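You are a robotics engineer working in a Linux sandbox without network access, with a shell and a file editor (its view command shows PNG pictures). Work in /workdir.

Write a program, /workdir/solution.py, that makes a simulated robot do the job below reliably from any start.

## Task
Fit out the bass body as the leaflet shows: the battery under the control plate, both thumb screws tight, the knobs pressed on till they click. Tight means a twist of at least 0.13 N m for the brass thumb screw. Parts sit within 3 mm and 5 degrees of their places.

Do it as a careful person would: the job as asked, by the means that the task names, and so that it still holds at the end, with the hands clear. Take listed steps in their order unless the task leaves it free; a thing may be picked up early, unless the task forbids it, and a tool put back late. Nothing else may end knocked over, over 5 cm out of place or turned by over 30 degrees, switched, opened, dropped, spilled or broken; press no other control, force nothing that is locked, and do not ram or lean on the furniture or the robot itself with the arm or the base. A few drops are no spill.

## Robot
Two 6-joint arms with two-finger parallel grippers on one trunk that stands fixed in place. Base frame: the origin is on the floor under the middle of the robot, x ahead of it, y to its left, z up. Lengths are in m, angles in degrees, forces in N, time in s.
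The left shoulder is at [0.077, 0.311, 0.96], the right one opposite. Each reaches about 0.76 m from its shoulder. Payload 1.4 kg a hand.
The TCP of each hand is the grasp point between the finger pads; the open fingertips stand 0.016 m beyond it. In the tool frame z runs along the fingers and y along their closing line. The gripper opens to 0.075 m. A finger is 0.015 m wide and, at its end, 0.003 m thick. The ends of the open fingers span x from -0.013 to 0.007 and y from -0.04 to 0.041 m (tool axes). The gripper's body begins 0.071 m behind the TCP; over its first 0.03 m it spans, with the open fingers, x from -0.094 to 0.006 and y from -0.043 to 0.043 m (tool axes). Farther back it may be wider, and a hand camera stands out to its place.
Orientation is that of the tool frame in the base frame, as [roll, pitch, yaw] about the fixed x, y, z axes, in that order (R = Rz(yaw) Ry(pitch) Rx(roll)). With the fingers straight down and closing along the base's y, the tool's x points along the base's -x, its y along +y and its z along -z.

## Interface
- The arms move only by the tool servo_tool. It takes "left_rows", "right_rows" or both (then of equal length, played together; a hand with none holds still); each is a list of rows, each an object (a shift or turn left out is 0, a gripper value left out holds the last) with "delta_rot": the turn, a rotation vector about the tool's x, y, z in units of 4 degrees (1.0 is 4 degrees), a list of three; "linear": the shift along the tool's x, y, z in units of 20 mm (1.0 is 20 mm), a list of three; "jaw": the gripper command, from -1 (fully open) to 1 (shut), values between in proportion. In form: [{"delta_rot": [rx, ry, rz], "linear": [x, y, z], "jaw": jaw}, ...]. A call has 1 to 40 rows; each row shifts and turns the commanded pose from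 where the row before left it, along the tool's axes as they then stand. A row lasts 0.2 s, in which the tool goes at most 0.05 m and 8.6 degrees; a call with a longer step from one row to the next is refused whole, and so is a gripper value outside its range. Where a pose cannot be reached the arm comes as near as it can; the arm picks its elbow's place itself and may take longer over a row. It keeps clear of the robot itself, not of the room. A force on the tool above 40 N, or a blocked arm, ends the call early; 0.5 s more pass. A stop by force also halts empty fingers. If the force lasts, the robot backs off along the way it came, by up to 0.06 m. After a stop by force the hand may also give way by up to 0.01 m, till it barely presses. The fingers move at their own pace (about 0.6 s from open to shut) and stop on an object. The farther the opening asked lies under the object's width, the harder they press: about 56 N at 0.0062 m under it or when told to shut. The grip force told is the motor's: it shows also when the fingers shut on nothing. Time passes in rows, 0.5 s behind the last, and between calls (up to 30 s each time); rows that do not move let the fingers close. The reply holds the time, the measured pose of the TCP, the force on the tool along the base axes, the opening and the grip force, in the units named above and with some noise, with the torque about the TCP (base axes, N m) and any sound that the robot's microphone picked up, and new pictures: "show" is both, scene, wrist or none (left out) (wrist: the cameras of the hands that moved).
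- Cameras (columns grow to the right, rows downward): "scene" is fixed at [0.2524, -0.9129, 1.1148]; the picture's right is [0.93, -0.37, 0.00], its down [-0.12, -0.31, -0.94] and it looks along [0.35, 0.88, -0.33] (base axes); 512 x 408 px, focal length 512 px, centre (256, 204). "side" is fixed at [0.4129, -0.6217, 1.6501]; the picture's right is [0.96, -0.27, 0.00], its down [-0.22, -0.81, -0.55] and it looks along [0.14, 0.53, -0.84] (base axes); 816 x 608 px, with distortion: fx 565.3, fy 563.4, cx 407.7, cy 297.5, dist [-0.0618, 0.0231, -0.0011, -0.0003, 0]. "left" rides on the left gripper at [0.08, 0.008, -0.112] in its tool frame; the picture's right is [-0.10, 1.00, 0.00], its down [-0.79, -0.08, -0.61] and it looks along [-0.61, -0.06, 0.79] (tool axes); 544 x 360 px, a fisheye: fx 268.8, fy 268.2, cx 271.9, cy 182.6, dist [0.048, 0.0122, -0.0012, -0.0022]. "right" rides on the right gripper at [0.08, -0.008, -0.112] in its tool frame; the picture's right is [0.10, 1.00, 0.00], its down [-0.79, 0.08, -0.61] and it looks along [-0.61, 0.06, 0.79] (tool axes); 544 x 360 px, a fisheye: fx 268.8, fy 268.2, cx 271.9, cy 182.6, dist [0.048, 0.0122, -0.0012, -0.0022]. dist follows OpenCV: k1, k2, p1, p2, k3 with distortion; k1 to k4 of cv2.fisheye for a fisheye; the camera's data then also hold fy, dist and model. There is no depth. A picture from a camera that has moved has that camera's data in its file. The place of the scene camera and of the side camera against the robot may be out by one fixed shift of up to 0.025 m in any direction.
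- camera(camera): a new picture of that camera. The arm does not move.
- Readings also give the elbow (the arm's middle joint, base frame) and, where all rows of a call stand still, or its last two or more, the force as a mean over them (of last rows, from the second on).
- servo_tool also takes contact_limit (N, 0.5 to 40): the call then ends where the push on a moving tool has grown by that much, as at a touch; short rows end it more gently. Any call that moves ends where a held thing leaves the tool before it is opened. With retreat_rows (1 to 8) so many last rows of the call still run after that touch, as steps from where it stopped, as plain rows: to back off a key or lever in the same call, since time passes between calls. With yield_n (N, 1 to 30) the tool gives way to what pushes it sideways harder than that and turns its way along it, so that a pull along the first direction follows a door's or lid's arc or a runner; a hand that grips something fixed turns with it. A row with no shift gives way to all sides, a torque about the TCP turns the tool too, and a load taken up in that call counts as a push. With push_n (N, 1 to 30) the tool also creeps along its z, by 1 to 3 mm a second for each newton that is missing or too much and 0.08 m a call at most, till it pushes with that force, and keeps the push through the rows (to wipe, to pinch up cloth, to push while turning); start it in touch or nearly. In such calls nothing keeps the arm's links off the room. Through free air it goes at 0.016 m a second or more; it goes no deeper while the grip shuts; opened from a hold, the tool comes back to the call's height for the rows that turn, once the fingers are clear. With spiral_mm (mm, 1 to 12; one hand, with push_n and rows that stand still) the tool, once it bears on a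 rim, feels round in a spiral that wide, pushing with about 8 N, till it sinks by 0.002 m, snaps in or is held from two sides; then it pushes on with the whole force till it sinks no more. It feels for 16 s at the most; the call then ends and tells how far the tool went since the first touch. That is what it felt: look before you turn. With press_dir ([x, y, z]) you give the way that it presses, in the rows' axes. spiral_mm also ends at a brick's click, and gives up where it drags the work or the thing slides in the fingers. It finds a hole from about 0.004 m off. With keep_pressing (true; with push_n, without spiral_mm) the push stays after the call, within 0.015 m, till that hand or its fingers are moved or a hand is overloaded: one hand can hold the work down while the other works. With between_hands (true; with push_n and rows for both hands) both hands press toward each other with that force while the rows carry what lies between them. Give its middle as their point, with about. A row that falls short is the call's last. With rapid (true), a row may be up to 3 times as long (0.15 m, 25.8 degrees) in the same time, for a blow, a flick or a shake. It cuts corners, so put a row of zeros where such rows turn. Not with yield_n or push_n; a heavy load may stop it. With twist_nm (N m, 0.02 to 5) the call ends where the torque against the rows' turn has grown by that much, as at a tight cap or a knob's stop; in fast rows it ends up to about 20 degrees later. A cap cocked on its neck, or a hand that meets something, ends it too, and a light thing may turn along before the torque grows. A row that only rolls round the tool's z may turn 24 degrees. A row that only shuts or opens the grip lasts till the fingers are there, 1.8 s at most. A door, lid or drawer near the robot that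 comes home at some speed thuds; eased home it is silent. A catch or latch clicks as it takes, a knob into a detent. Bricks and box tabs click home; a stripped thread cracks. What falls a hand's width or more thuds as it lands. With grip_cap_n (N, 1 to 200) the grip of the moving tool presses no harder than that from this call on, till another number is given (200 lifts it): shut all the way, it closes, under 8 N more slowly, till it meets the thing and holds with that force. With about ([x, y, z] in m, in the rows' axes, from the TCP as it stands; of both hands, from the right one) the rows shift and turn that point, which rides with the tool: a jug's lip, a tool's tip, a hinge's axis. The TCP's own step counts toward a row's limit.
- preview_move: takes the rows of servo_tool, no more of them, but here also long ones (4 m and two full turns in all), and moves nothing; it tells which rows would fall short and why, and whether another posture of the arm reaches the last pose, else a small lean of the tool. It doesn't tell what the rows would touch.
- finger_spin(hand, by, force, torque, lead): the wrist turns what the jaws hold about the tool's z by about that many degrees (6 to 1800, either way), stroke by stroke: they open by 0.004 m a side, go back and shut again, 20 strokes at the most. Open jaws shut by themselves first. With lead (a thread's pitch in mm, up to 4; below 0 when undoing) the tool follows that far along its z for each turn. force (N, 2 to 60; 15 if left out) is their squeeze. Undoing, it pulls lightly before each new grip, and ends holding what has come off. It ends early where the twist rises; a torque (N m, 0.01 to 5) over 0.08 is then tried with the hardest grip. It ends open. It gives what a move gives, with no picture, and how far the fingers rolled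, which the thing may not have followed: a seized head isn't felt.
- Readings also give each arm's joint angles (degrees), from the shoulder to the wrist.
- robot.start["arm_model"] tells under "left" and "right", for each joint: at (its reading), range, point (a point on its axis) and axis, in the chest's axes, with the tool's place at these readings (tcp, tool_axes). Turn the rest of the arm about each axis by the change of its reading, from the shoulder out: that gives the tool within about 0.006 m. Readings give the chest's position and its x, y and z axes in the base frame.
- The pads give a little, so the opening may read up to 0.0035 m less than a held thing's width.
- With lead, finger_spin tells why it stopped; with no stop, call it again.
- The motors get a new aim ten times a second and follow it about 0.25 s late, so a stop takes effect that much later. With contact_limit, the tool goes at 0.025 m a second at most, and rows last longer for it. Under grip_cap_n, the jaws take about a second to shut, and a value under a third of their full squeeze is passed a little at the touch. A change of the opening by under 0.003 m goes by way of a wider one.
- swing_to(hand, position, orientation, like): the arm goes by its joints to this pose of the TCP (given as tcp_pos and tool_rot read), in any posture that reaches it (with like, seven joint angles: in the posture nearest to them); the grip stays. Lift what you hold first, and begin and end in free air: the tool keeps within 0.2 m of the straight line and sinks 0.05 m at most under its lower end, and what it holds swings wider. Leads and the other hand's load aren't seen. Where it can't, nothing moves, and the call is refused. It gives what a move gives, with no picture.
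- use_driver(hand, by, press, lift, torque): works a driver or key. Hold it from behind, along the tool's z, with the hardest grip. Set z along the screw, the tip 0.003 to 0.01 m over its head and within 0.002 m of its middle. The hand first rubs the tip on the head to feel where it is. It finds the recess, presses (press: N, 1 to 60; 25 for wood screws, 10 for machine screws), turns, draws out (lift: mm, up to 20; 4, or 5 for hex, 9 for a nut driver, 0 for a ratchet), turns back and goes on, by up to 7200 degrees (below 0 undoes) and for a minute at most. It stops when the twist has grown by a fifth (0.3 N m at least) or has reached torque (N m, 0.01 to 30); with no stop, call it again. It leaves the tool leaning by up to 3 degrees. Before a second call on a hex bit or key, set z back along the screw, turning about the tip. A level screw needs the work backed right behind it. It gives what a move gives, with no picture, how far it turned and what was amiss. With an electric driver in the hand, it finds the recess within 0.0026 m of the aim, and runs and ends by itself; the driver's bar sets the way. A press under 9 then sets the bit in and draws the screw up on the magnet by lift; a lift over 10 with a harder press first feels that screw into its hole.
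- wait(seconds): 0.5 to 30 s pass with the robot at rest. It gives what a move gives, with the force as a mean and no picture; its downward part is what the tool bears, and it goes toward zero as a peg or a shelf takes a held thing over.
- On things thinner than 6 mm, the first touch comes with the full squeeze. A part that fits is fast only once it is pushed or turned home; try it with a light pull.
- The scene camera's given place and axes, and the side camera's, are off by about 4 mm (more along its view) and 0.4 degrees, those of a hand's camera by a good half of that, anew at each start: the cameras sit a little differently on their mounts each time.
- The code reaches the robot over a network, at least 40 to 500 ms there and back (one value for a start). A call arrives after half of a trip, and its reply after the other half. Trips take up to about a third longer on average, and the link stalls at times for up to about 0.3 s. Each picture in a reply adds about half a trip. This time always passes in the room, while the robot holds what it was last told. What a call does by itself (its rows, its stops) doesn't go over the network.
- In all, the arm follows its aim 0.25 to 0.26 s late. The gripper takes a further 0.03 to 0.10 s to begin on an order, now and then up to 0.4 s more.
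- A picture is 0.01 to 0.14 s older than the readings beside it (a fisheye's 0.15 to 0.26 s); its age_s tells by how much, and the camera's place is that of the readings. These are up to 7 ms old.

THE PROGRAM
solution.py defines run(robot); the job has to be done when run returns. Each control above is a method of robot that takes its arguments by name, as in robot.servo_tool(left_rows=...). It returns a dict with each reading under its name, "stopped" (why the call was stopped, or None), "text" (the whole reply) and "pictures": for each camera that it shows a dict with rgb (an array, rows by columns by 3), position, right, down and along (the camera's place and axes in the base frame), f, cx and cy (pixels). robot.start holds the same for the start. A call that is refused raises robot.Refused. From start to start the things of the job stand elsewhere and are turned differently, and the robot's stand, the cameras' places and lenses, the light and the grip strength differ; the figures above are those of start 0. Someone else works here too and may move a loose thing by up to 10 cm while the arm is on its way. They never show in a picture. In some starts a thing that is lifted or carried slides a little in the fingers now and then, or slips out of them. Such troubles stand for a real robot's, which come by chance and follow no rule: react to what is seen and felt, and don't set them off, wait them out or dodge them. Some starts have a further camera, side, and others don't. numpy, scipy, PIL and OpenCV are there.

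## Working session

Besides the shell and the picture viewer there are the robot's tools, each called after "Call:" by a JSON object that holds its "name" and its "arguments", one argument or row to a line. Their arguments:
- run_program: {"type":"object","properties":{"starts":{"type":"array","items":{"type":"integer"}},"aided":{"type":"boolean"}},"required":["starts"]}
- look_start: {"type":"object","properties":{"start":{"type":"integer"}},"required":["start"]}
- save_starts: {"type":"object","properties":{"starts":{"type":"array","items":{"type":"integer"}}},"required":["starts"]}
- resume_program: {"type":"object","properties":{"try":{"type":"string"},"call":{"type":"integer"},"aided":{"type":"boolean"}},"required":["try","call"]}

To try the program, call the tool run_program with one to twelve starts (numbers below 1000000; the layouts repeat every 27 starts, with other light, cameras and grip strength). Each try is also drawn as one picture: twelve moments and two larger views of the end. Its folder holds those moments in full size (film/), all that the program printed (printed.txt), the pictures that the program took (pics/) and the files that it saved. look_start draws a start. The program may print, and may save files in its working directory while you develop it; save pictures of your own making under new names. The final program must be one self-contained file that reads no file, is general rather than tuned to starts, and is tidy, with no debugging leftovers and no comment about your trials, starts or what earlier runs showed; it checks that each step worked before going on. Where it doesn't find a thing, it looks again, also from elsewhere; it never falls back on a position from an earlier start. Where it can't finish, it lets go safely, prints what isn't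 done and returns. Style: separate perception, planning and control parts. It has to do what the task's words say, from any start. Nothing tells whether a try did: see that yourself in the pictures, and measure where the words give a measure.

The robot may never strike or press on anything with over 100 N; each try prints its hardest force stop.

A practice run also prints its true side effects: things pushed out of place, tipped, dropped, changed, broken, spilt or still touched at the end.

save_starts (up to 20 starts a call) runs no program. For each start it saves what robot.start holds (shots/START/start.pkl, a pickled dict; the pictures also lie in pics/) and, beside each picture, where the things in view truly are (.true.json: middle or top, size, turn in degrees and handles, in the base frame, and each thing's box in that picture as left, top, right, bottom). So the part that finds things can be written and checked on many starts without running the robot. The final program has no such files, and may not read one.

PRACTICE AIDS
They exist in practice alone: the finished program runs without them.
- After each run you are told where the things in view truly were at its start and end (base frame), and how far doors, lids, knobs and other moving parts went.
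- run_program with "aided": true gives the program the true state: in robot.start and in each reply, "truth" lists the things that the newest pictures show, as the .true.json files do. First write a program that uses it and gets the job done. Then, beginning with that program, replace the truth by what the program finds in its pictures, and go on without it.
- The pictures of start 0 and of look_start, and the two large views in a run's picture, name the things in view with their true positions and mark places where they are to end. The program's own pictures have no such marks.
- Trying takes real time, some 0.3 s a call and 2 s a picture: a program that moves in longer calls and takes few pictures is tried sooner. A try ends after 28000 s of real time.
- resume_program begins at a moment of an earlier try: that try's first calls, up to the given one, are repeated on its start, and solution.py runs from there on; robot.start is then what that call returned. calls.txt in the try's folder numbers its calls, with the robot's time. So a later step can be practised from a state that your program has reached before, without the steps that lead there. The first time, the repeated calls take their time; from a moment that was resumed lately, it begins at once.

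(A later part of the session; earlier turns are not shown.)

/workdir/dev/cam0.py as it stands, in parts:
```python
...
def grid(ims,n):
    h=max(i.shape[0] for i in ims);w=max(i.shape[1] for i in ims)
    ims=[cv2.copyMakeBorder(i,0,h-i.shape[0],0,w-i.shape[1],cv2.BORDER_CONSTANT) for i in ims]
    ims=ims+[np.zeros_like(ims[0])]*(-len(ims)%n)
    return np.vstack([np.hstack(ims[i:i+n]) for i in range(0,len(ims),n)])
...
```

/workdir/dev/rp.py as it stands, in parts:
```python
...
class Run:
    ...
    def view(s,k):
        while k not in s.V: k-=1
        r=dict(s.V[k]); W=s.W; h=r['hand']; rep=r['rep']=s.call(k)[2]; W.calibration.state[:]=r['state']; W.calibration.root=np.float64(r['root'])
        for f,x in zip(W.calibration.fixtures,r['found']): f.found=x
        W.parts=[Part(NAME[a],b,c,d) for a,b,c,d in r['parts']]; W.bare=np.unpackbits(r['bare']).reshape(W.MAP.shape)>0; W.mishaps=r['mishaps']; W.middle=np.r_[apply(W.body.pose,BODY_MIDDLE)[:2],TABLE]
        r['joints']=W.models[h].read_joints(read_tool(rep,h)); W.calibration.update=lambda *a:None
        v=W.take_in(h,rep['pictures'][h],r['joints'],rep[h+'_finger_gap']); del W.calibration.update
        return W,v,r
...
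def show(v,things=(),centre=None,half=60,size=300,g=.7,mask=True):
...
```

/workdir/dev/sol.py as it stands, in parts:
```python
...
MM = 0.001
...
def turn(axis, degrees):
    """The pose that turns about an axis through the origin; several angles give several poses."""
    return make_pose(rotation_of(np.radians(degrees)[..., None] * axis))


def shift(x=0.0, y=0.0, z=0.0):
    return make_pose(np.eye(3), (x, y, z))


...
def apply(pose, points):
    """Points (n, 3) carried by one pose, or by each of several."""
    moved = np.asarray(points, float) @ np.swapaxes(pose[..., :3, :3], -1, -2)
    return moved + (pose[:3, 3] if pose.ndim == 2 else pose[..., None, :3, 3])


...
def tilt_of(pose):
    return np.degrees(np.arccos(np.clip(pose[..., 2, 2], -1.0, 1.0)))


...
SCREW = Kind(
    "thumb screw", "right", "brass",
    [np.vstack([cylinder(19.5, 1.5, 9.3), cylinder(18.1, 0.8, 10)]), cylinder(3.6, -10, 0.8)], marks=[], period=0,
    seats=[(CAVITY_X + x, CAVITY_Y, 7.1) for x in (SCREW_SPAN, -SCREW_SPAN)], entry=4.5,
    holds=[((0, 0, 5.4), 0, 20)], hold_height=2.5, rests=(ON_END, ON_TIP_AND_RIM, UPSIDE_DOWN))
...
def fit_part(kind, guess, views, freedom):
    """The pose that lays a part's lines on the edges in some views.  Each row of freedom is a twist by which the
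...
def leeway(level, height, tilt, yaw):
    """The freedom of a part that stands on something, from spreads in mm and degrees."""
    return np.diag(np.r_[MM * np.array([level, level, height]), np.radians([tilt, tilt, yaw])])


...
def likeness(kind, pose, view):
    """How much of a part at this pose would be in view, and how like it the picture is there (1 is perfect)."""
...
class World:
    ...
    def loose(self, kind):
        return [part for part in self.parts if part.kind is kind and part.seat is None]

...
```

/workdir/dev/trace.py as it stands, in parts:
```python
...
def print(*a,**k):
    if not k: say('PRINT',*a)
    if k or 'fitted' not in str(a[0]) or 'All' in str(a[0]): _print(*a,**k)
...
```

```bash
cd /workdir; ls runs; for r in 016 017 018 019 020 021; do echo $r $(ls runs/$r); done; N=5000 W=200 ./tt 021 47 'knob|PUSH|gone|gripped|lift' | tail -40; cat src/15_shapes.py
```

```text
002_start1
004_start3
005_start3
006_start3
007_start0
007_start14
007_start20
007_start9
008_start14
008_start20
008_start9
009_start14
009_start20
010_start14
010_start20
011_start10
011_start12
011_start2
011_start25
012_start11
012_start17
012_start21
012_start25
013_start10
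013_start12
013_start25
014_start10
014_start12
014_start2
014_start25
015_start0
015_start1
015_start13
015_start14
015_start15
015_start20
015_start3
015_start6
015_start7
015_start9
016_start18
016_start31
016_start35
016_start4
016_start45
016_start58
016_start62
016_start72
016_start8
016_start99
017_start11
017_start16
017_start17
017_start18
017_start19
017_start21
017_start22
017_start23
017_start24
017_start4
017_start5
017_start8
018_start1
018_start18
018_start43
018_start46
018_start49
018_start51
018_start6
018_start8
019_start126
019_start27
019_start28
019_start29
019_start30
019_start33
019_start34
019_start36
019_start42
019_start70
019_start85
019_start89
020_start0
020_start15
020_start16
020_start18
020_start2
020_start24
020_start3
020_start31
020_start35
020_start4
020_start7
020_start8
021_start112
021_start116
021_start153
021_start32
021_start37
021_start40
021_start41
021_start44
021_start47
021_start48
021_start61
021_start76
016
017
018
019
020
021
994 gripped 18.1 58.7
1011 PRINT knob: fitted
1011 == inspect knob(171,-206,729 y0 t0 s0.75)
1016 fit knob 0.93/1.00 [0.1 0. 0. -0. 0.3 0.1] 0.94/1.00 [0.1 0. 0.8 -0.3 3.1 0.8] TRUE [0.9 -0.4 -0.3] yaw+149 tilt0 z0.729
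1016 found knob(176,-206,729 y1 t0 s0.83) TRUE [0.9 -0.4 -0.3] yaw+149 tilt0 z0.729
1016 PICK knob r seat None pinch w30 r0.15 t-32 j6:54 m39 > r0.40 t-31 j6:-68 m49 [8.1 -6.6 9.7] [434. -158. 734.5]
1024 lift False 22.5 gap 0.0>0.0
1025 PRINT knob: the fingers didn't get hold of it
1025 == inspect knob(176,-206,729 y1 t0 s0.83)
1030 fit knob 0.95/1.00 [-0. 0. -0. 0.1 0.3 -0.2] 0.96/1.00 [-0.1 0. 0. 0. 2.3 0.1] TRUE [0.6 -0.2 -0.4] yaw+139 tilt0 z0.729
1030 found knob(170,-195,729 y-1 t0 s0.84) TRUE [0.6 -0.2 -0.4] yaw+139 tilt0 z0.729
1030 PRINT knob: no grasp brings it to its seat
1030 == inspect knob(170,-195,729 y-1 t0 s-0.16)
1035 fit knob 0.92/1.00 [-0. -0. -0. -0.2 0.2 -0.3] 0.93/1.00 [-0.1 0. -0. -1.8 1.5 -0.8] TRUE [0.9 -0.1 -0.4] yaw+141 tilt0 z0.729
1035 found knob(169,-196,729 y-3 t1 s0.81) TRUE [0.9 -0.1 -0.4] yaw+141 tilt0 z0.729
1035 PRINT knob: no grasp brings it to its seat
1053 SURVEY right None [329.8 97.6 -1.8] [389.9 -196.4 -0. ] rest(393,179,770 y-1 t0 s0.92) battery(304,14,736 y-1 t0 s1.05) plate(302,15,764 y-1 t0 s0.79) screw(376,12,769 y-1 t0 s0.82) screw(230,17,
1053 == inspect knob(169,-195,729 y0 t0 s0.75)
1058 fit knob 0.92/1.00 [-0. -0. -0.1 -0.2 0.2 0.1] 0.92/1.00 [-0. -0.1 0.3 -2. 2.1 -0.3] TRUE [0.9 -0.6 -0.3] yaw+135 tilt0 z0.729
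1058 found knob(169,-195,729 y2 t0 s0.79) TRUE [0.9 -0.6 -0.3] yaw+135 tilt0 z0.729
1058 PRINT knob: no grasp brings it to its seat
1058 == inspect knob(169,-195,729 y2 t0 s-0.21)
1063 fit knob 0.91/1.00 [-0. -0. 0. -0.2 0.2 -0.1] 0.91/1.00 [-0. -0.1 0.2 -2.1 1.8 0.1] TRUE [0.8 -0.4 -0.3] yaw+135 tilt0 z0.729
1063 found knob(169,-195,729 y2 t1 s0.80) TRUE [0.8 -0.4 -0.3] yaw+135 tilt0 z0.729
1063 PRINT knob: no grasp brings it to its seat
1063 == inspect knob(169,-195,729 y2 t1 s-0.20)
1068 fit knob 0.91/1.00 [0. 0. 0. -0.1 0.2 -0.3] 0.91/1.00 [-0. -0.1 0.1 -1. 0.9 0.4] TRUE [0.8 -0.4 -0.3] yaw+137 tilt0 z0.729
1068 found knob(169,-195,729 y0 t1 s0.80) TRUE [0.8 -0.4 -0.3] yaw+137 tilt0 z0.729
1068 PRINT knob: no grasp brings it to its seat
1086 SURVEY right None [329.8 97.6 -1.8] [389.9 -196.4 -0.1] rest(393,179,770 y-1 t0 s0.92) battery(304,14,736 y-1 t0 s1.05) plate(302,15,764 y-1 t0 s0.79) screw(376,12,769 y-1 t0 s0.82) screw(230,17,
1086 == inspect knob(169,-195,729 y0 t0 s0.75)
1091 fit knob 0.91/1.00 [-0. -0. -0. -0.1 0.2 0.3] 0.92/1.00 [0.1 -0.1 1. -1.3 3.2 0.3] TRUE [1. -0.6 -0.3] yaw+134 tilt0 z0.729
1091 found knob(169,-195,729 y3 t0 s0.79) TRUE [1. -0.6 -0.3] yaw+134 tilt0 z0.729
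1091 PRINT knob: no grasp brings it to its seat
1091 == inspect knob(169,-195,729 y3 t0 s-0.21)
1096 fit knob 0.91/1.00 [0. -0. 0.1 -0.1 0.2 0. ] 0.91/1.00 [0.1 -0.2 0.9 -2.3 1.7 0.3] TRUE [0.8 -0.5 -0.3] yaw+131 tilt0 z0.729
1096 found knob(169,-195,729 y6 t0 s0.80) TRUE [0.8 -0.5 -0.3] yaw+131 tilt0 z0.729
1096 PRINT knob: no grasp brings it to its seat
1096 == inspect knob(169,-195,729 y6 t0 s-0.20)
1101 fit knob 0.91/1.00 [-0. -0.1 -0. -0.2 0.2 -0.2] 0.91/1.00 [0.1 -0.1 0.7 -1.6 1.5 -0

# ======================================================================================================
# The shapes of the things (the figures given to the makers of shapes are in millimetres)
# ======================================================================================================

TABLE, BODY_TOP = 0.720, 0.762


def oblong(length, width, z=0.0, x=0.0, y=0.0, radius=0.0):
    """A level rectangle with rounded corners, counterclockwise."""
    arc = np.radians(np.linspace(0, 90, 2 + int(min(radius, 6)))) if radius else np.zeros(1)
    return MM * np.array([(x + sx * (length / 2 - radius) + radius * np.cos(angle),
                           y + sy * (width / 2 - radius) + radius * np.sin(angle), z)
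                          for corner, (sx, sy) in enumerate(((1, 1), (-1, 1), (-1, -1), (1, -1)))
                          for angle in arc + corner * np.pi / 2])


def circle(diameter, z=0.0, x=0.0, y=0.0):
    angles = np.radians(np.arange(0, 360, 15 if diameter > 8 else 30))
    return MM * (np.c_[np.cos(angles), np.sin(angles), 0 * angles] * diameter / 2 + (x, y, z))


def block(length, width, low, high, x=0.0, y=0.0, radius=0.0):
    return np.vstack([oblong(length, width, z, x, y, radius) for z in (low, high)])


def cylinder(diameter, low, high, x=0.0, y=0.0):
    return np.vstack([circle(diameter, z, x, y) for z in (low, high)])


# The body's frame: on its top face in the middle of the long pocket, with x toward the neck.
BODY_OUTLINE = MM * np.array([(x, y, 0) for x, y in (
    (-140, 0), (-138, -60), (-131, -105), (-115, -141), (-90, -163), (-59, -169), (-28, -161), (5, -142), (42, -119),
    (84, -107), (139, -116), (193, -128), (228, -124), (248, -112), (246, -95), (215, -83), (190, -70), (181, -52),
    (192, -38), (230, -40), (240, 18), (258, 52), (290, 72), (340, 80), (374, 92), (372, 108), (340, 124), (280, 136),
    (220, 131), (165, 116), (129, 110), (89, 119), (30, 146), (-10, 157), (-45, 158), (-88, 148), (-118, 126),
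    (-135, 85))])
CAVITY_X, CAVITY_Y, SCREW_SPAN, SHAFT_PITCH = -23.0, -83.85, 73.6, 37.7
POCKETS = [oblong(20.9, 94.65), oblong(28.85, 55.75, 0, 91.7, 21), oblong(28.85, 55.75, 0, 124.25, -20.95)]
CAVITY = oblong(114.85, 39.1, 0, CAVITY_X, CAVITY_Y)
NECK_POCKET = oblong(52, 62, 0, 198, -0.5)
BRIDGE = oblong(60, 91, 0, -75.7, 0)
BODY_RELIEF = [CAVITY - 28 * MM * Z, BRIDGE + 7.2 * MM * Z, oblong(6, 91, 14, -103), circle(3, 8, 39.7, 84.4),
               circle(3, 8, 83.3, 84.4)] + [rim - 12 * MM * Z for rim in POCKETS + [NECK_POCKET]]
BODY_MIDDLE = MM * np.array([119, -5, 0])
PULL_POINT, PUSH_POINT = MM * np.array([(127, -10, -9), (184, -2, -9)])     # for sliding it toward its neck, and back
POCKET_PLAY = 0.011         # how far the fingertips go from there before the body follows
TRAY_BLOCKS = [oblong(27, 80, 17, -49), oblong(35, 8, 8, 113, -40), oblong(35, 8, 8, 113, 40)]

# From the table under the body's middle: the table's top, the part of it that holds no other goods, and the leaflet
# and the wall that stand behind it.
TABLE_TOP = oblong(650, 1200, 0, -15, radius=100)
WORK_AREA = MM * np.array([(x, side * y, 0) for side in (1, -1)
                           for x, y in ((230, 340), (90, 560), (-220, 560), (-295, 460))[::side]])
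BACKDROP = [oblong(300, 400, 250, 425), oblong(300, 1600, 500, 550)]

# The robot's own slab, which carries the arms and overhangs the table: its top, and the corners of a box around it.
SLAB_TOP, SLAB_LOW, SLAB_HIGH = oblong(245, 900, 893, 42.5), np.array([-0.08, -0.45, 0.8]), np.array([0.173, 0.45, 0.895])

# A finger in the tool's frame, with y counted from its pad: the outer edge on the camera's side, the pad's
# far edge and the tip, as the hand's camera sees them.
FINGER_LINES = [MM * np.array(line) for line in (
    [(7.5, 2.6, 10.3), (7.5, 6.5, -12.7), (7.5, 9.6, -20.7), (7.5, 22.2, -50.7), (7.5, 22.5, -62.7)],
    [(-10, 0, 9.4), (-22, 0, -6.7), (-36, 0, -28.9)],
    [(7.5, 0.5, 12.7), (7.5, 1.9, 12.7)])]
FINGER = MM * np.array([(7.5, 0, 13), (7.5, 2.5, 13), (5, 0, 16), (5, 2.5, 16), (-7, 0, 16), (-7, 2.5, 16),
                        (7.5, 22.5, -51), (7.5, 22.5, -71), (7.5, 0, -71), (-65, 0, -71), (-65, 22.5, -71)])
FINGER_RAIL = block(68, 86, -85, -66, x=-26)


def both_fingers(points, gap):
    return [(points + gap / 2 * Y) * (1, side, 1) for side in (1, -1)]ls: cannot access 'runs/016': No such file or directory
ls: cannot access 'runs/017': No such file or directory
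ls: cannot access 'runs/018': No such file or directory
ls: cannot access 'runs/019': No such file or directory
ls: cannot access 'runs/020': No such file or directory
ls: cannot access 'runs/021': No such file or directory
```

```bash
cd /workdir; cat src/17_parts.py; cat src/40_parts_seen.py
```

```text
def bevelled(length, width, low, high, radius, bevel, x=0.0):
    return np.vstack([block(length, width, low + bevel, high - bevel, x, 0, radius),
                      block(length - 2 * bevel, width - 2 * bevel, low, high, x, 0, radius)])


@dataclass(eq=False)
class Kind:
    """A kind of part.  Its frame lies in its middle, and has the body's axes when the part is in its seat."""
    name: str
    side: str               # the hand on whose side such parts are laid out
    colour: str
    pieces: list            # its convex pieces, the main one first
    marks: list             # lines on its upper face
    period: int             # the turn about z that leaves it as it was; 0 if it is round
    seats: list             # where its middle belongs, in the body's frame (mm)
    entry: float            # how far above its seat it stands if it misses it (mm)
    holds: list             # where the fingers may take it: (point, direction across the fingers, width)
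    hold_height: float      # how far above such a point the fingertips then are (mm)
    rests: tuple = ()       # the turns from upright in which it may lie as well
    patch: np.ndarray = None    # a stretch of its upper face that hasn't its colour

    def __post_init__(self):
        self.corners = np.vstack(self.pieces)
        self.radius = norm(self.corners).max()
        self.faces = ConvexHull(self.pieces[0]).equations

    def resting(self, rest, step, whole_turn=False):
        """The part lying this way on the level z = 0, at all yaws that differ."""
        period = self.period if abs(rest[2, 2]) > 0.9 and not whole_turn else 360
        return shift(z=-apply(rest, self.corners)[:, 2].min()) @ turn(Z, np.arange(0, period or 1, step)) @ rest


UPRIGHT, ON_SIDES, ON_END, UPSIDE_DOWN = np.eye(4), turn(X, (90, -90)), turn(Y, 90), turn(X, 180)
ON_TIP_AND_RIM = turn(Y, 53)
TERMINAL_PATCH = oblong(13.5, 24, 7.9, 14.8)
SHAFTS = [step * SHAFT_PITCH for step in (1, 0, -1)]

SADDLE = Kind(
    "saddle", "left", "brass", [bevelled(21.5, 14.5, -7.5, 7.5, 0.9, 0.9)], marks=[oblong(20, 4.5, 7.5)], period=180,
    seats=[(-65.2, y, 10.2) for y in (-28.2, -9.4, 9.4, 28.2)], entry=4.2,
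    holds=[((0, y, 0), 90, 22) for y in (0, -3.5, 3.5)] + [((0, 0, 0), 0, 15)], hold_height=7.4,
    rests=(*ON_SIDES, ON_END, UPSIDE_DOWN))
CREAM_PICKUP = Kind(
    "cream pickup", "left", "cream", [bevelled(28, 55, -12, 12.5, 4.1, 1.5)],
    marks=[circle(3.8, 12.5, 0, y) for y in (-13.55, -5.5, 5.5, 13.55)], period=180,
    seats=[(124.25, -20.95, 0), (91.7, 21, 0)], entry=11,
    holds=[((0, y, 0), 90, 28) for y in (0, -16, 16)] + [((x, 0, 0), 0, 55) for x in (0, -6, 6)], hold_height=10.8,
    rests=(ON_SIDES[0], ON_END, UPSIDE_DOWN))
LONG_PICKUP = Kind(
    "long pickup", "left", "black", [bevelled(19.3, 93.4, -12, 11.5, 3.8, 1.1)],
    marks=[circle(4.9, 11.5, 0, 19.05 * pair + side) for pair in (-1.5, -0.5, 0.5, 1.5) for side in (-4, 4)],
    period=180, seats=[(0, 0, 0)], entry=11,
    holds=[((0, y, 0), 90, 20) for y in (0, -18, 18, -36, 36)], hold_height=10.8, rests=(ON_END, UPSIDE_DOWN))
THUMB_REST = Kind(
    "thumb rest", "right", "rosewood", [bevelled(64, 14, -8, 8, 1.5, 1.4)],
    marks=[circle(4.55, 8, x) for x in (-22.1, 22.1)], period=180, seats=[(61.5, 84.4, 8)], entry=8,
    holds=[((x, 0, 0), 0, 14) for x in (0, -22, 22)] + [((0, 0, 0), 90, 64)], hold_height=4, rests=(ON_SIDES[0],))
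BATTERY = Kind(
    "battery", "right", "blue", [bevelled(45.4, 25.2, -8.5, 7.9, 0.9, 0.5, -0.7)], marks=[TERMINAL_PATCH], period=360,
    seats=[(CAVITY_X, CAVITY_Y, -25.2)], entry=5.5,
    holds=[((0, y, 0), 90, 48) for y in (0, -5, 5)] + [((x, 0, 0), 0, 26) for x in (0, -14, 14)], hold_height=7,
    rests=(*ON_SIDES, UPSIDE_DOWN), patch=TERMINAL_PATCH)
PLATE = Kind(
    "control plate", "right", "chrome", [block(169, 50, -3.5, -2, radius=22.5)]
    + [cylinder(6, -2, 14, x) for x in SHAFTS] + [cylinder(16, -14.5, -3.5, x) for x in SHAFTS],
    marks=[circle(4.1, -2, x) for x in (-74, 74)], period=180, seats=[(CAVITY_X, CAVITY_Y, 3)], entry=11,
    holds=[((0, 0, 0), direction, 6) for direction in range(0, 180, 15)], hold_height=13.5)
SCREW = Kind(
    "thumb screw", "right", "brass",
    [np.vstack([cylinder(19.5, 1.5, 9.3), cylinder(18.1, 0.8, 10)]), cylinder(3.6, -10, 0.8)], marks=[], period=0,
    seats=[(CAVITY_X + x, CAVITY_Y, 7.1) for x in (SCREW_SPAN, -SCREW_SPAN)], entry=4.5,
    holds=[((0, 0, 5.4), 0, 20)], hold_height=2.5, rests=(ON_END, ON_TIP_AND_RIM, UPSIDE_DOWN))
KNOB = Kind(
    "knob", "right", "black", [np.vstack([cylinder(19.5, -9.5, 5.6), circle(13.5, 8.8)])], marks=[], period=0,
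    seats=[(CAVITY_X + x, CAVITY_Y, 14) for x in SHAFTS], entry=13,
    holds=[((0, 0, 0), 0, 20)], hold_height=3, rests=(ON_END, UPSIDE_DOWN))
KINDS = (SADDLE, CREAM_PICKUP, LONG_PICKUP, THUMB_REST, BATTERY, PLATE, SCREW, KNOB)


# ======================================================================================================
# Perception: the parts
# ======================================================================================================

SURE_ENOUGH, STILL_THERE = 0.66, 0.5        # how like a part a picture must be to find it, and to keep it
CLEARLY = 0.2                               # how much more like it at another pose, to take that one


def behind(faces, points, eye):
    """Whether a convex piece, given by its faces, hides each point from the eye."""
    depth, rate = points @ faces[:, :3].T + faces[:, 3] + 0.3 * MM, (eye - points) @ faces[:, :3].T
    crossing = -depth / np.where(rate == 0, 1e-12, rate)
    return np.where(rate < 0, crossing, 0).max(1) < np.where(rate < 0, 1, crossing).min(1)


def part_lines(kind, pose, eye):
    """The contours of a part that this eye can see: the outline of its main piece, and its details."""
    eye = apply(invert(pose), eye)
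    spacing = max(norm(eye) / 100, kind.radius / 20)
    loops = [silhouette(piece, eye) for piece in kind.pieces] + kind.marks
    outline, *details = [trace(loop, spacing, 6) for loop in loops]
    details = np.vstack([outline[:0]] + details)
    return carry_contour(pose, outline), carry_contour(pose, details[~behind(kind.faces, details[:, :3], eye)])


def fit_part(kind, guess, views, freedom):
    """The pose that lays a part's lines on the edges in some views.  Each row of freedom is a twist by which the
    guess may well be out."""
    def observe(values, reach):
        pose, profiles, all_rates = nudge(guess, values @ freedom), [], []
        for view in views:
            contour = np.vstack(part_lines(kind, pose, view.eye))
            seen, strength, rates = view.edges(contour, reach, view.clear)
            profiles.append(strength)
            all_rates.append(twist_rates(contour[seen, :3], rates, pose[:3, 3]) @ freedom.T)
        return np.vstack(profiles), np.vstack(all_rates)

    return nudge(guess, align(observe, len(freedom))[0] @ freedom)


def leeway(level, height, tilt, yaw):
    """The freedom of a part that stands on something, from spreads in mm and degrees."""
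    return np.diag(np.r_[MM * np.array([level, level, height]), np.radians([tilt, tilt, yaw])])


def ramp(values, zero, one):
    return np.clip((values - zero) / (one - zero), 0, 1)


def local_median(values, mask):
    coarse = np.uint8(np.clip(128 + 100 * values * mask, 0, 255))[::4, ::4]
    return cv2.resize(np.float32(cv2.medianBlur(coarse, 31)), values.shape[::-1]) / 100 - 1.28


def colour_maps(rgb, grey, table, felt):
    """How well each pixel has each colour, from 0 to 255.  grey is the table's colour; table and felt are masks."""
    red, green, blue = cv2.split(np.log((cv2.GaussianBlur(rgb, (0, 0), 0.7) + 6) / (grey + 6)))
    warm, purple, yellow = red - blue, red + blue - 2 * green, green - blue
    light = green - felt * (np.median(green[felt > 0]) if felt.any() else 0)
    light -= local_median(light, table | felt)
    tint, deep = yellow - local_median(yellow, table), purple - 0.3 * warm
    maps = {"brass": ramp(-purple - np.maximum(0.6 * warm - 0.25, 0.16), -0.04, 0.04) * ramp(yellow, 0.22, 0.34),
            "cream": ramp(tint + 0.15 * light, 0.03, 0.11) * ramp(warm, 0.55, 0.42) * ramp(purple, 0.0, -0.04),
            "rosewood": ramp(purple + 0.25 * warm, 0.05, 0.13) * ramp(abs(warm - 0.48), 0.43, 0.28) * ramp(light, 0.1, -0.25),
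            "blue": ramp(deep - (np.median(deep[felt > 0]) if felt.sum() > 500 else 0.05), 0.09, 0.2) * ramp(warm, -0.15, -0.35),
            "black": ramp(light - 1.2 * felt * np.clip(warm + 0.3, -0.1, 0.25), -0.45, -0.9) * ramp(abs(warm), 0.55, 0.4)
            * ramp(yellow, 0.25, 0.15),
            "plain": ramp(abs(warm + 0.1), 0.65, 0.5) * ramp(abs(purple), 0.2, 0.1) * ramp(light, -1.1, -0.7)}
    return {name: np.uint8(255 * shares) for name, shares in maps.items()}


def edge_support(view, contour):
    """How much of a contour is in view, and how much of that lies on edges; both from 0 to 1."""
    if not len(contour):
        return 0.0, 0.0
    seen, strength, _ = view.edges(contour, 2, view.clear)
    offsets, weights = edge_peaks(strength)
    return seen.mean(), np.minimum(2 * weights * (np.abs(offsets) < 1.0), 1).max(1).sum() / max(len(weights), 1)


def shows_patch(kind, pose, view):
    return kind.patch is not None and apply(invert(pose), view.eye)[2] > kind.patch[0, 2]


def likeness(kind, pose, view):
    """How much of a part at this pose would be in view, and how like it the picture is there (1 is perfect)."""
    outline, details = part_lines(kind, pose, view.eye)
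    (in_view, on_edge), (details_in_view, details_on_edge) = edge_support(view, outline), edge_support(view, details)
    if in_view < 0.3:
        return 0.0, 0.0
    detail = 0.25 * details_in_view * min(len(details) / 8, 1) * (details_on_edge - 0.3)

    def share(colour, mask):
        return cv2.mean(view.colours[colour], mask & view.clear & ~(view.body * (pose[2, 3] < BODY_TOP - 5 * MM)))[0] / 255

    inside = view.paint([outline[:, :3]])
    ring = cv2.dilate(inside, disc(5)) - cv2.dilate(inside, disc(2))
    inside = cv2.erode(inside, disc(1))
    if shows_patch(kind, pose, view):
        patch, other_end = (view.paint([apply(pose @ turn(Z, yaw), kind.patch)]) & inside for yaw in (0, 180))
        detail += 0.3 * (share(kind.colour, other_end) - share(kind.colour, patch))
        inside -= patch
    coloured = details_on_edge if kind is PLATE else share(kind.colour, inside) - share(kind.colour, ring & view.ground)
    cluttered = 1 - share("plain", ring & view.ground) if (ring & view.ground).any() else 0.0
    return in_view, 0.5 * on_edge + 0.5 * coloured - 0.3 * cluttered + detail


def appraise(kind, pose, views):
    """The likeness over several views; a part that stands upright is thought a little likelier."""
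    in_view, scores = np.transpose([likeness(kind, pose, view) for view in views])
    return in_view @ scores / max(in_view.sum(), 0.85) - (0.04 if kind is SCREW else 0.12) * (tilt_of(pose) > 12)


def cover_blob(kind, poses, view, feature, pixel):
    """Tries a part's silhouettes near a pixel.  Returned are the sum of feature under the best, and its pose."""
    loops = [view.project(silhouette(apply(pose, kind.pieces[0]), view.eye)) - pixel for pose in poses]
    half = int(min(np.abs(np.vstack(loops)).max(), 150)) + 2
    window = cv2.getRectSubPix(feature, (4 * half + 1, 4 * half + 1), pixel.tolist())
    matches = []
    for pose, loop in zip(poses, loops):
        template = cv2.fillPoly(np.zeros((2 * half + 1,) * 2, np.float32), [np.int32((loop + half) * 8)], 1, shift=3)
        if shows_patch(kind, pose, view):
            cv2.fillPoly(template, [np.int32((view.project(apply(pose, kind.patch)) - pixel + half) * 8)], -1, shift=3)
        matches.append(cv2.minMaxLoc(cv2.matchTemplate(window, template, cv2.TM_CCORR))[1::2])
    best = matches.index(max(matches))
    before, after = view.on_level(np.array([pixel, pixel + matches[best][1] - half]), poses[best][2, 3])
    return matches[best][0], shift(*(after - before)) @ poses[best]


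def guesses_at(kinds, view, feature, pixel, level):
    """The kinds and rough poses of parts on a level that would account for a blob of colour at a pixel."""
    guesses = []
    for kind in kinds:
        for rest in (UPRIGHT, *kind.rests):
            poses = kind.resting(rest, 15 if kind.radius < 0.02 else 10)
            middles = apply(poses, kind.pieces[0]).mean(1)
            poses[:, :3, 3] += view.on_level(pixel, level + middles[0, 2]) - middles
            cover, pose = cover_blob(kind, poses, view, feature, pixel)
            guesses.append((cover, kind, pose))
            if len(poses) > 18:
                turned_round = poses[np.argmin(dot(poses[:, 0, :3], pose[0, :3]))]
                guesses.append((cover, kind, cover_blob(kind, [turned_round], view, feature, pixel)[1]))
    best = max(guess[0] for guess in guesses)
    return [(kind, pose) for cover, kind, pose in guesses if cover > (0.75 if tilt_of(pose) > 1 else 0.3) * best]


def plate_guesses(view, region):
    """Rough poses of the control plate, which mirrors the room and so is known by its outline alone."""
    def doubled_slopes(image):
        across, down = (np.atleast_3d(cv2.Sobel(image, cv2.CV_32F, *order)) for order in ((1, 0), (0, 1)))
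        slopes = np.dstack([(across ** 2 - down ** 2).sum(2), (2 * across * down).sum(2)])
        return slopes / (norm(slopes)[..., None] + 0.3)

    grid, small, level = Grid(0.002, (0.1, -0.7), (0.95, 0.7)), Grid(0.002, (-0.09, -0.09), (0.091, 0.091)), TABLE + 0.02
    pixels = view.project(grid.at_height(level))
    slopes = doubled_slopes(np.log(sample(view.rgb, pixels) + 10))
    slopes *= cv2.erode(sample(view.clear & region & ~view.body, pixels, cv2.INTER_NEAREST), disc(1))[..., None]
    yaws, guesses = range(0, 180, 3), []
    shapes = [np.float32(small.mask([apply(turn(Z, yaw), silhouette(PLATE.pieces[0], 10 * Z))])) for yaw in yaws]
    matches = np.array([cv2.matchTemplate(slopes, doubled_slopes(cv2.GaussianBlur(shape, (0, 0), 0.8)), cv2.TM_CCORR)
                        for shape in shapes])
    for _ in range(5):
        number, row, column = np.unravel_index(np.argmax(matches), matches.shape)
        guesses.append((PLATE, level_pose(*(grid.xy[row, column] - small.low), level + 2 * MM, yaws[number])))
        matches[:, max(row - 25, 0):row + 25, max(column - 25, 0):column + 25] = -np.inf
    return guesses


@dataclass(eq=False)
class Part:
    kind: Kind
    pose: np.ndarray
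    score: float = 0.0
    seat: int = None

    @property
    def pieces(self):
        return [apply(self.pose, piece) for piece in self.kind.pieces]

    def overlaps(self, other):
        """Whether two parts would take up the same room, seen from above."""
        outlines = [cv2.convexHull(np.float32(part.pieces[0][:, :2] / MM)) for part in (self, other)]
        return cv2.intersectConvexConvex(*outlines)[0] > 0.3 * min(map(cv2.contourArea, outlines))


def best_part(guesses, views):
    """Fits guesses from the last of some views, and returns the part that all of them bear out best."""
    parts = []
    for kind, guess in guesses:
        freedom = leeway(1.2, 0.5, 0.5, 6)
        if kind is PLATE:
            freedom = np.vstack([leeway(2, 0.5, 2.5, 1.5), np.r_[0.006 * unit(guess[:3, 3] - views[-1].eye), 0, 0, 0]])
        pose = fit_part(kind, guess, views, freedom)
        parts.append(Part(kind, pose, appraise(kind, pose, views)))
    return max(parts, key=lambda part: part.score, default=None)


def better_fit(kind, pose, views, *freedoms):
    """Fits a part with ever more freedom, and takes more only where that is clearly better.  Returned are its pose
    and whether more than the first was needed."""
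    fits = [fit_part(kind, pose, views, freedom) for freedom in freedoms]
    scores = np.mean([[likeness(kind, fit, view)[1] for fit in fits] for view in views], 0)
    best = np.argmax(scores - CLEARLY * np.arange(len(fits)))
    return fits[best], best > 0


def leeway_in_hand(tool, slide, swivel):
    """The freedom of a part between the pads, which hold it across their faces, from spreads in mm and degrees."""
    across = tool[:3, 1]
    shifts = MM * np.array([slide * unit(np.cross(across, Z)), 0.6 * slide * Z, 0.6 * across])
    turns = np.radians([swivel * across, (0.3 + 0.4 * slide) * Z])
    return np.r_[np.pad(shifts, ((0, 0), (0, 3))), np.pad(turns, ((0, 0), (3, 0)))]


def coloured_parts(kinds, views, level_at, region):
    """The parts that show by their colour in a region of the last view.  level_at: the ground's height at a pixel."""
    view, parts = views[-1], []
    for colour, shares in view.colours.items():
        alike = [kind for kind in kinds if kind.colour == colour]
        blobs = cv2.morphologyEx((shares > 127) & view.ground & region, cv2.MORPH_OPEN, disc(2))
        feature = np.float32(shares / 127 - 0.9)
        feature = np.where(view.ground, feature, np.minimum(feature, 0.2) * view.clear)
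        for _ in range(10 * bool(alike)):
            count, labels, stats, middles = cv2.connectedComponentsWithStats(blobs)
            sizes = stats[1:, 4] * (norm(view.on_level(middles[1:], TABLE) - view.eye) / view.focal[0]) ** 2
            sizes[sizes > 12 * max(kind.radius for kind in alike) ** 2] = 0
            if count < 2 or sizes.max() < 0.35 * min(kind.radius for kind in alike) ** 2:
                break
            blob = 1 + np.argmax(sizes)
            part = best_part(guesses_at(alike, view, feature, middles[blob], level_at(middles[blob])), views)
            spent = labels == blob
            if part and part.score > SURE_ENOUGH:
                parts.append(part)
                spent = view.paint([silhouette(apply(part.pose, part.kind.corners), view.eye)], 3) > 0
                feature[spent] = -0.3
            blobs[spent] = 0
    return parts
```

```bash
cd /workdir
N=90000 W=190 ./tt 021 61 '.' | grep -n "" | grep -A70 "inspect screw" | grep -v " stroke\| descend\|look " | tail -60 | cut -d- -f2- | head -70; cat dev/rp.py
```

```text
309,729 y0 t0 s0.83)
0.2 -0.1 0.5 0. -0.1 0. ] 0.99/1.00 [-0.6 0.6 1.1 5.2 1. 0.3] TRUE [-0.7 2.1 -1.1] yaw+48 tilt0 z0.730
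309,731 y0 t0 s0.85) TRUE [-0.7 2.1 -1.1] yaw+48 tilt0 z0.730
1 m54 > r0.37 t0 j6:90 m27 [0. 0. 7.9] [386.3 -129.8 769.1]
0.3 0.1 0. 0. -0.1] TRUE [-1.3 2.3 -1.2] yaw+48 tilt0 z0.730
290:459 lift True 21.0 gap 18.2>18.2
291:459 gripped 18.2 53.7
2.1 0. ] [0.86, 0.96]
0.1 0. -0.2 0.1 0. 0. ] TRUE [0.7 1.2 -0.9] yaw+48 tilt1 z0.794
0.1 0.5 2.7] [0.8, 0.5, 1.7] gap18.2
0.2 0.3]
0.2 0.3 0.9] [1.3, 0.6, 4.4]
0.2 0.2 -0.1 -0. -0.1 0. ] 0.96/1.00 [-0. 0.1 -0. -0.5 -1.9 0.5] TRUE [0. 3.1 1. ] yaw-20 tilt0 z0.770
324:672 PRINT thumb screw: fitted
422,735 y0 t179 s0.85)
0.2 -0. 0.3 -0. -0.1 0.1] 1.00/1.00 [-0.1 0. 0.6 0.8 -2.4 0.2] TRUE [0.6 -0. -0.9] yaw+95 tilt21 z0.735
415,735 y1 t0 s0.76) TRUE [0.6 -0. -0.9] yaw+95 tilt21 z0.735
17 m51 > r0.50 t0 j6:94 m21 [0. 0. 7.9] [533.7 -130.9 769.1]
0.2 -0.1 -0.1 -0. -0. -0. ] TRUE [0.8 0.1 -0.9] yaw+96 tilt21 z0.735
334:686 lift True 17.0 gap 19.7>19.7
335:686 gripped 19.7 51.1
1.5 -1.9 -0.1] [0.97, 0.79]
0. -0.6 0.1 0. 0. 0. ] TRUE [-0.1 -1.4 -1.9] yaw+94 tilt21 z0.795
0.6, 1.5] gap19.7
341:694 PECK [0. 0.] 7.0 False [0.7 0.3]
0.5]
343:696 PECK [0. 0.] 2.3 True [3. 2.5]
344:697 press 4 [2.7 3.3 1.6] [3.6, 1.5, 4.1]
0.8 -0.9 0.2 0.1 -0.1 -0. ] 0.88/1.00 [4.4 4.9 1. -7.9 5.4 -0.1] TRUE [-0. -0.5 -1.1] yaw-5 tilt28 z0.769
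347:701 PRINT thumb screw: it doesn't sit in its seat
125,770 y0 t9 s0.76)
351:706 PRINT thumb screw: it isn't where it was seen
409:847 PRINT thumb screw: none is to be found
328,729 y0 t0 s0.79)
0.6 0. -0.1 0.2] 0.88/1.00 [1.7 0.1 -0.8 -1.2 -3.5 0.1] TRUE [-4.3 -0.2 1.4] yaw+101 tilt0 z0.729
329,727 y0 t0 s0.70) TRUE [-4.3 -0.2 1.4] yaw+101 tilt0 z0.729
26.7 8.4 -0. ]
0.7 10.9] [-4.8, -0.4, 2.2]
"replay helpers: Run(run,start).view(call) -> (W, view, record)"
from fing import *; import sys,os
cv2.setNumThreads(1)
NAME={'saddle':SADDLE,'cream':CREAM_PICKUP,'long':LONG_PICKUP,'rest':THUMB_REST,'battery':BATTERY,'plate':PLATE,'screw':SCREW,'knob':KNOB}
def mmdeg(t): return np.r_[t[:3]*1000,np.degrees(t[3:])]
def stream(f):
    f=open(f,'rb')
    while True:
        p=f.tell()
        try: yield p,pickle.load(f)
        except Exception: return
class Run:
    def __init__(s,run,n):
        s.d=f'/workdir/runs/{run}_start{n}/'; s.n=n
        if not os.path.exists(s.d+'idx.pk'): pickle.dump([p for p,_ in stream(s.d+'log.pk')],open(s.d+'idx.pk','wb'))
        s.idx=pickle.load(open(s.d+'idx.pk','rb')); s.f=open(s.d+'log.pk','rb'); s.V={r['n']:r for _,r in stream(s.d+'views.pk')}; s.W=World(s.call(0)[2])
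    def call(s,k):
        s.f.seek(s.idx[k]); c=pickle.load(s.f)
        for p in c[2]['pictures'].values(): p['rgb']=cv2.imdecode(p['rgb'],1)
        return c
    def view(s,k):
        while k not in s.V: k-=1
        r=dict(s.V[k]); W=s.W; h=r['hand']; rep=r['rep']=s.call(k)[2]; W.calibration.state[:]=r['state']; W.calibration.root=np.float64(r['root'])
        for f,x in zip(W.calibration.fixtures,r['found']): f.found=x
        W.parts=[Part(NAME[a],b,c,d) for a,b,c,d in r['parts']]; W.bare=np.unpackbits(r['bare']).reshape(W.MAP.shape)>0; W.mishaps=r['mishaps']; W.middle=np.r_[apply(W.body.pose,BODY_MIDDLE)[:2],TABLE]
        r['joints']=W.models[h].read_joints(read_tool(rep,h)); W.calibration.update=lambda *a:None
        v=W.take_in(h,rep['pictures'][h],r['joints'],rep[h+'_finger_gap']); del W.calibration.update
        return W,v,r
def label(im,s): return cv2.putText(np.ascontiguousarray(im),str(s),(3,14),0,.45,(0,255,255),1)
def show(v,things=(),centre=None,half=60,size=300,g=.7,mask=True):
    im=255*(v.rgb/255)**g
    if mask: im=im*(.75+.25*v.clear[...,None])
    if centre is None: k=size/544; o=np.zeros(2); im=cv2.resize(np.uint8(im),None,fx=k,fy=k,interpolation=cv2.INTER_CUBIC)
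    else:
        o=np.round(v.project(centre))-half; k=size/(2*half); im=cv2.resize(cv2.getRectSubPix(np.uint8(im),(2*half,2*half),tuple(o+half-.5)),(size,size),interpolation=cv2.INTER_CUBIC)
    for i,t in enumerate(things):
        P=t if isinstance(t,np.ndarray) else np.vstack(part_lines(t[0],t[1],v.eye))
        col=t[2] if not isinstance(t,np.ndarray) and len(t)>2 else (0,255,0)
        for u in (v.project(P[:,:3])-o+.5)*k-.5: cv2.circle(im,tuple(np.int32(u*16)),12,col,-1,cv2.LINE_AA,4)
    return im
if __name__=='__main__':   # rp.py RUN full|held start:call,call
    ims=[]
    for a in sys.argv[3:]:
        n,c=a.split(':'); R=Run(sys.argv[1],n)
        for k in map(int,c.split(',')):
            W,v,r=R.view(k); T=[(p.kind,p.pose) for p in W.parts]+[carry_contour(f.pose,f.contour(apply(invert(f.pose),v.eye))) for f in W.calibration.fixtures if f.found]
            if r['held']: T.append((NAME[r['held'][0]],r['tool']@r['held'][1],(255,0,255)))
            ims.append(label(show(v,T,size=640)[:360] if sys.argv[2]=='full' else show(v,T,apply(r['tool'],(0,0,.02)),80,440),f'{n}:{r["n"]}'))
    wr('a',grid(ims,3 if sys.argv[2]=='full' else 4))
```

```bash
cd /workdir/dev; cat > n.py <<'E'
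from rp import *
R=Run('021',61); print([k for k in R.V if 672<k<712])
ims=[]
for ks,P in (((675,677,679),None),((701,704,706),None)):
    vs=[R.view(k)[1] for k in ks]; W,_,r=R.view(ks[0]); 
    p=W.loose(SCREW)[0].pose if W.loose(SCREW) else r['tool']@r['held'][1]
    head=apply(p,5.4*MM*Z); print(p[:3,3])
    res=[]
    for t,az in [(0,0)]+[(t,a) for t in (20,35) for a in range(0,360,45)]:
        g=shift(*head)@turn(Z,az)@turn(Y,t)@shift(z=-5.4*MM)
        f=fit_part(SCREW,g,vs,leeway(3,1.5,4,1)); f=fit_part(SCREW,f,vs,leeway(1,1,4,1))
        s=[likeness(SCREW,f,v)[1] for v in vs]; res.append((np.mean(s),f))
        print(t,az,np.round(s,2),'tilt %.0f az %.0f'%(tilt_of(f),np.degrees(np.arctan2(f[1,2],f[0,2]))),np.round(apply(f,5.4*MM*Z)*1000,1))
    f=max(res,key=lambda x:x[0])[1]
    ims+=[show(v,[],f[:3,3],35,300) for v in vs]+[show(vs[0],[(SCREW,f)],f[:3,3],35,300)]
wr('a',grid(ims,4))
E
python n.py
```

```text
[675, 677, 679, 688, 701, 704, 706, 708, 710]
[ 0.4  -0.42  0.74]
0 0 [0.2  0.48 0.27] tilt 1 az 42 [ 406.1 -421.1  731.2]
20 0 [ 0.3  -0.01  0.21] tilt 18 az -3 [ 403.3 -421.1  729.5]
20 45 [0.2  0.38 0.19] tilt 24 az 46 [ 406.4 -420.8  726.8]
20 90 [0.25 0.64 0.24] tilt 21 az 95 [ 406.1 -420.4  728.3]
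20 135 [ 0.2  -0.1   0.02] tilt 21 az 131 [ 401.2 -425.   729.7]
20 180 [0.19 0.31 0.19] tilt 20 az -169 [ 407.2 -422.3  728.4]
20 225 [0.21 0.6  0.27] tilt 22 az -134 [ 406.4 -420.7  728.1]
20 270 [0.27 0.39 0.27] tilt 20 az -92 [ 402.9 -420.5  732.6]
20 315 [0.21 0.04 0.29] tilt 15 az -49 [ 401.8 -420.5  730.4]
35 0 [ 0.26 -0.03  0.24] tilt 35 az 5 [ 403.5 -421.   731.9]
35 45 [0.25 0.19 0.14] tilt 38 az 49 [ 403.5 -420.7  729.1]
35 90 [0.28 0.37 0.16] tilt 33 az 85 [ 403.  -420.1  731.1]
35 135 [ 0.19 -0.13  0.03] tilt 32 az 138 [ 401.1 -425.3  729.8]
35 180 [0.24 0.28 0.19] tilt 34 az 177 [ 406.  -421.3  728.3]
35 225 [0.21 0.49 0.22] tilt 33 az -133 [ 406.4 -420.9  727.6]
35 270 [0.25 0.46 0.28] tilt 32 az -92 [ 403.1 -420.4  733.5]
35 315 [0.19 0.06 0.08] tilt 32 az -46 [ 403.4 -424.7  731.9]
[ 0.53 -0.13  0.77]
0 0 [0.88 0.78 0.58] tilt 5 az 50 [ 536.9 -124.9  775.1]
20 0 [0.88 0.87 0.72] tilt 22 az 24 [ 537.2 -125.9  773.7]
20 45 [0.87 0.8  0.87] tilt 28 az 43 [ 537.2 -125.5  774.3]
20 90 [0.89 0.73 0.7 ] tilt 23 az 70 [ 536.9 -125.4  774.6]
20 135 [0.85 0.81 0.56] tilt 20 az 139 [ 537.  -125.4  773.2]
20 180 [0.86 0.8  0.56] tilt 19 az -179 [ 537.  -125.3  773.7]
20 225 [0.85 0.84 0.52] tilt 21 az -144 [ 537.2 -125.9  773.7]
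20 270 [0.84 0.78 0.51] tilt 18 az -97 [ 537.  -125.3  775.1]
20 315 [0.79 0.8  0.65] tilt 15 az -47 [ 537.3 -125.2  775.6]
35 0 [0.91 0.86 0.65] tilt 28 az 15 [ 537.2 -125.8  773. ]
35 45 [0.87 0.81 0.81] tilt 29 az 46 [ 537.2 -125.6  774.3]
35 90 [0.85 0.76 0.7 ] tilt 31 az 80 [ 537.1 -125.6  774.5]
35 135 [0.91 0.87 0.55] tilt 41 az 137 [ 537.3 -125.6  773.7]
35 180 [0.78 0.83 0.51] tilt 36 az 177 [ 537.1 -125.5  775.6]
35 225 [0.84 0.74 0.56] tilt 30 az -134 [ 537.  -125.7  774.6]
35 270 [0.89 0.83 0.58] tilt 36 az -99 [ 537.  -125.6  773. ]
35 315 [0.7  0.6  0.54] tilt 31 az -34 [ 540.7 -125.4  774.2]
```

View /workdir/v/a.png

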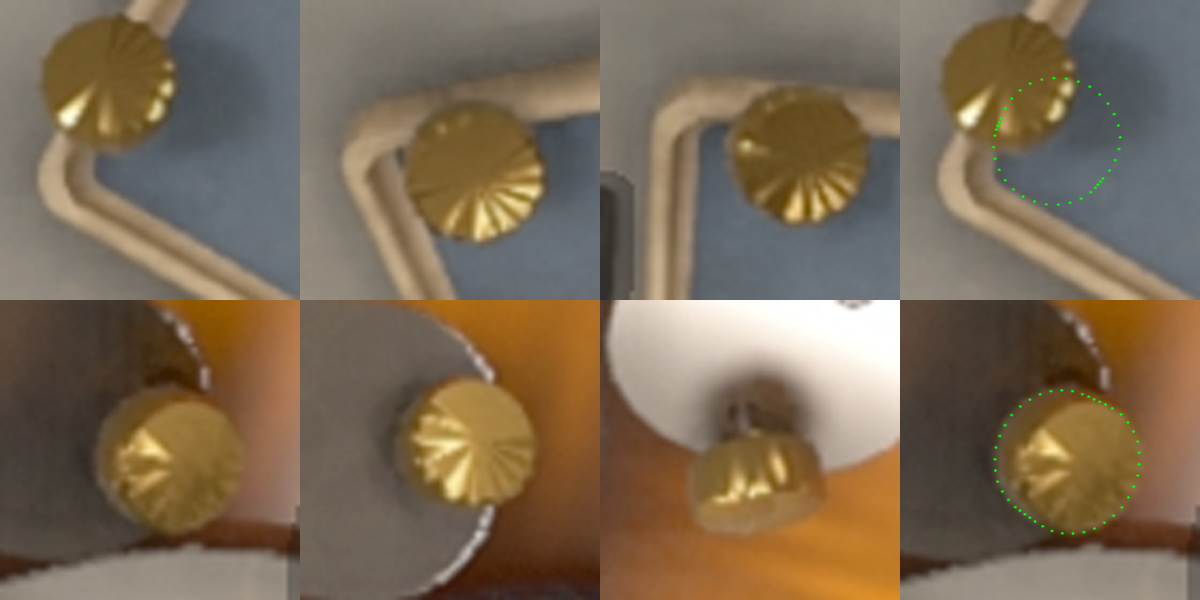

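```bash
cd /workdir/dev; cat > n.py <<'E'
from rp import *
import re
for run,n in (('021',61),('019',34),('020',7),('021',32),('021',37),('021',44)):
    R=Run(run,n)
    for line in open(R.d+'trace.txt'):
        if 'found screw' not in line: continue
        k=int(line.split()[0]); ks=[j for j in R.V if j<=k][-2:]
        x=[int(a) for a in re.findall(r'-?\d+',line.split('screw')[1])[:5]]
        if x[4]>30: continue
        vs=[R.view(k)[1] for k in ks]; head=np.array(x[:3])*MM+5.4*MM*Z; res=[]
        for t,az in [(0,0)]+[(22,a) for a in range(0,360,45)]:
            g=shift(*head)@turn(Z,az)@turn(Y,t)@shift(z=-5.4*MM)
            f=fit_part(SCREW,g,vs,leeway(1.2,.5,.5,1))
            res.append(np.mean([likeness(SCREW,f,v)[1] for v in vs]))
        print(n,line.split('TRUE')[1].strip()[-22:],np.round(np.array(res)*100).astype(int))
E
python n.py
```

```text
61 1] yaw+48 tilt0 z0.730 [97 85 87 95 92 93 94 92 90]
61 ] yaw+95 tilt21 z0.735 [85 72 86 85 88 84 86 82 65]
34 ] yaw+98 tilt22 z0.735 [82 71 71 78 92 89 79 83 88]
34  ] yaw+49 tilt0 z0.730 [91 84 83 92 87 91 90 85 84]
7 ] yaw+96 tilt21 z0.735 [94 76 80 83 85 86 83 88 86]
32 ] yaw+172 tilt0 z0.735 [98 77 79 81 85 88 84 75 82]
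32 7] yaw-62 tilt0 z0.730 [89 80 83 91 87 90 90 85 84]
37 .8] yaw+5 tilt0 z0.730 [103  80  76  85  91  86  86  88  74]
37 3] yaw-29 tilt0 z0.735 [91 81 79 81 82 83 82 85 78]
44 ] yaw+109 tilt0 z0.730 [102  72  76  82  82  83  82  79  74]
44 1] yaw-44 tilt0 z0.735 [96 77 74 82 84 80 82 84 76]
```

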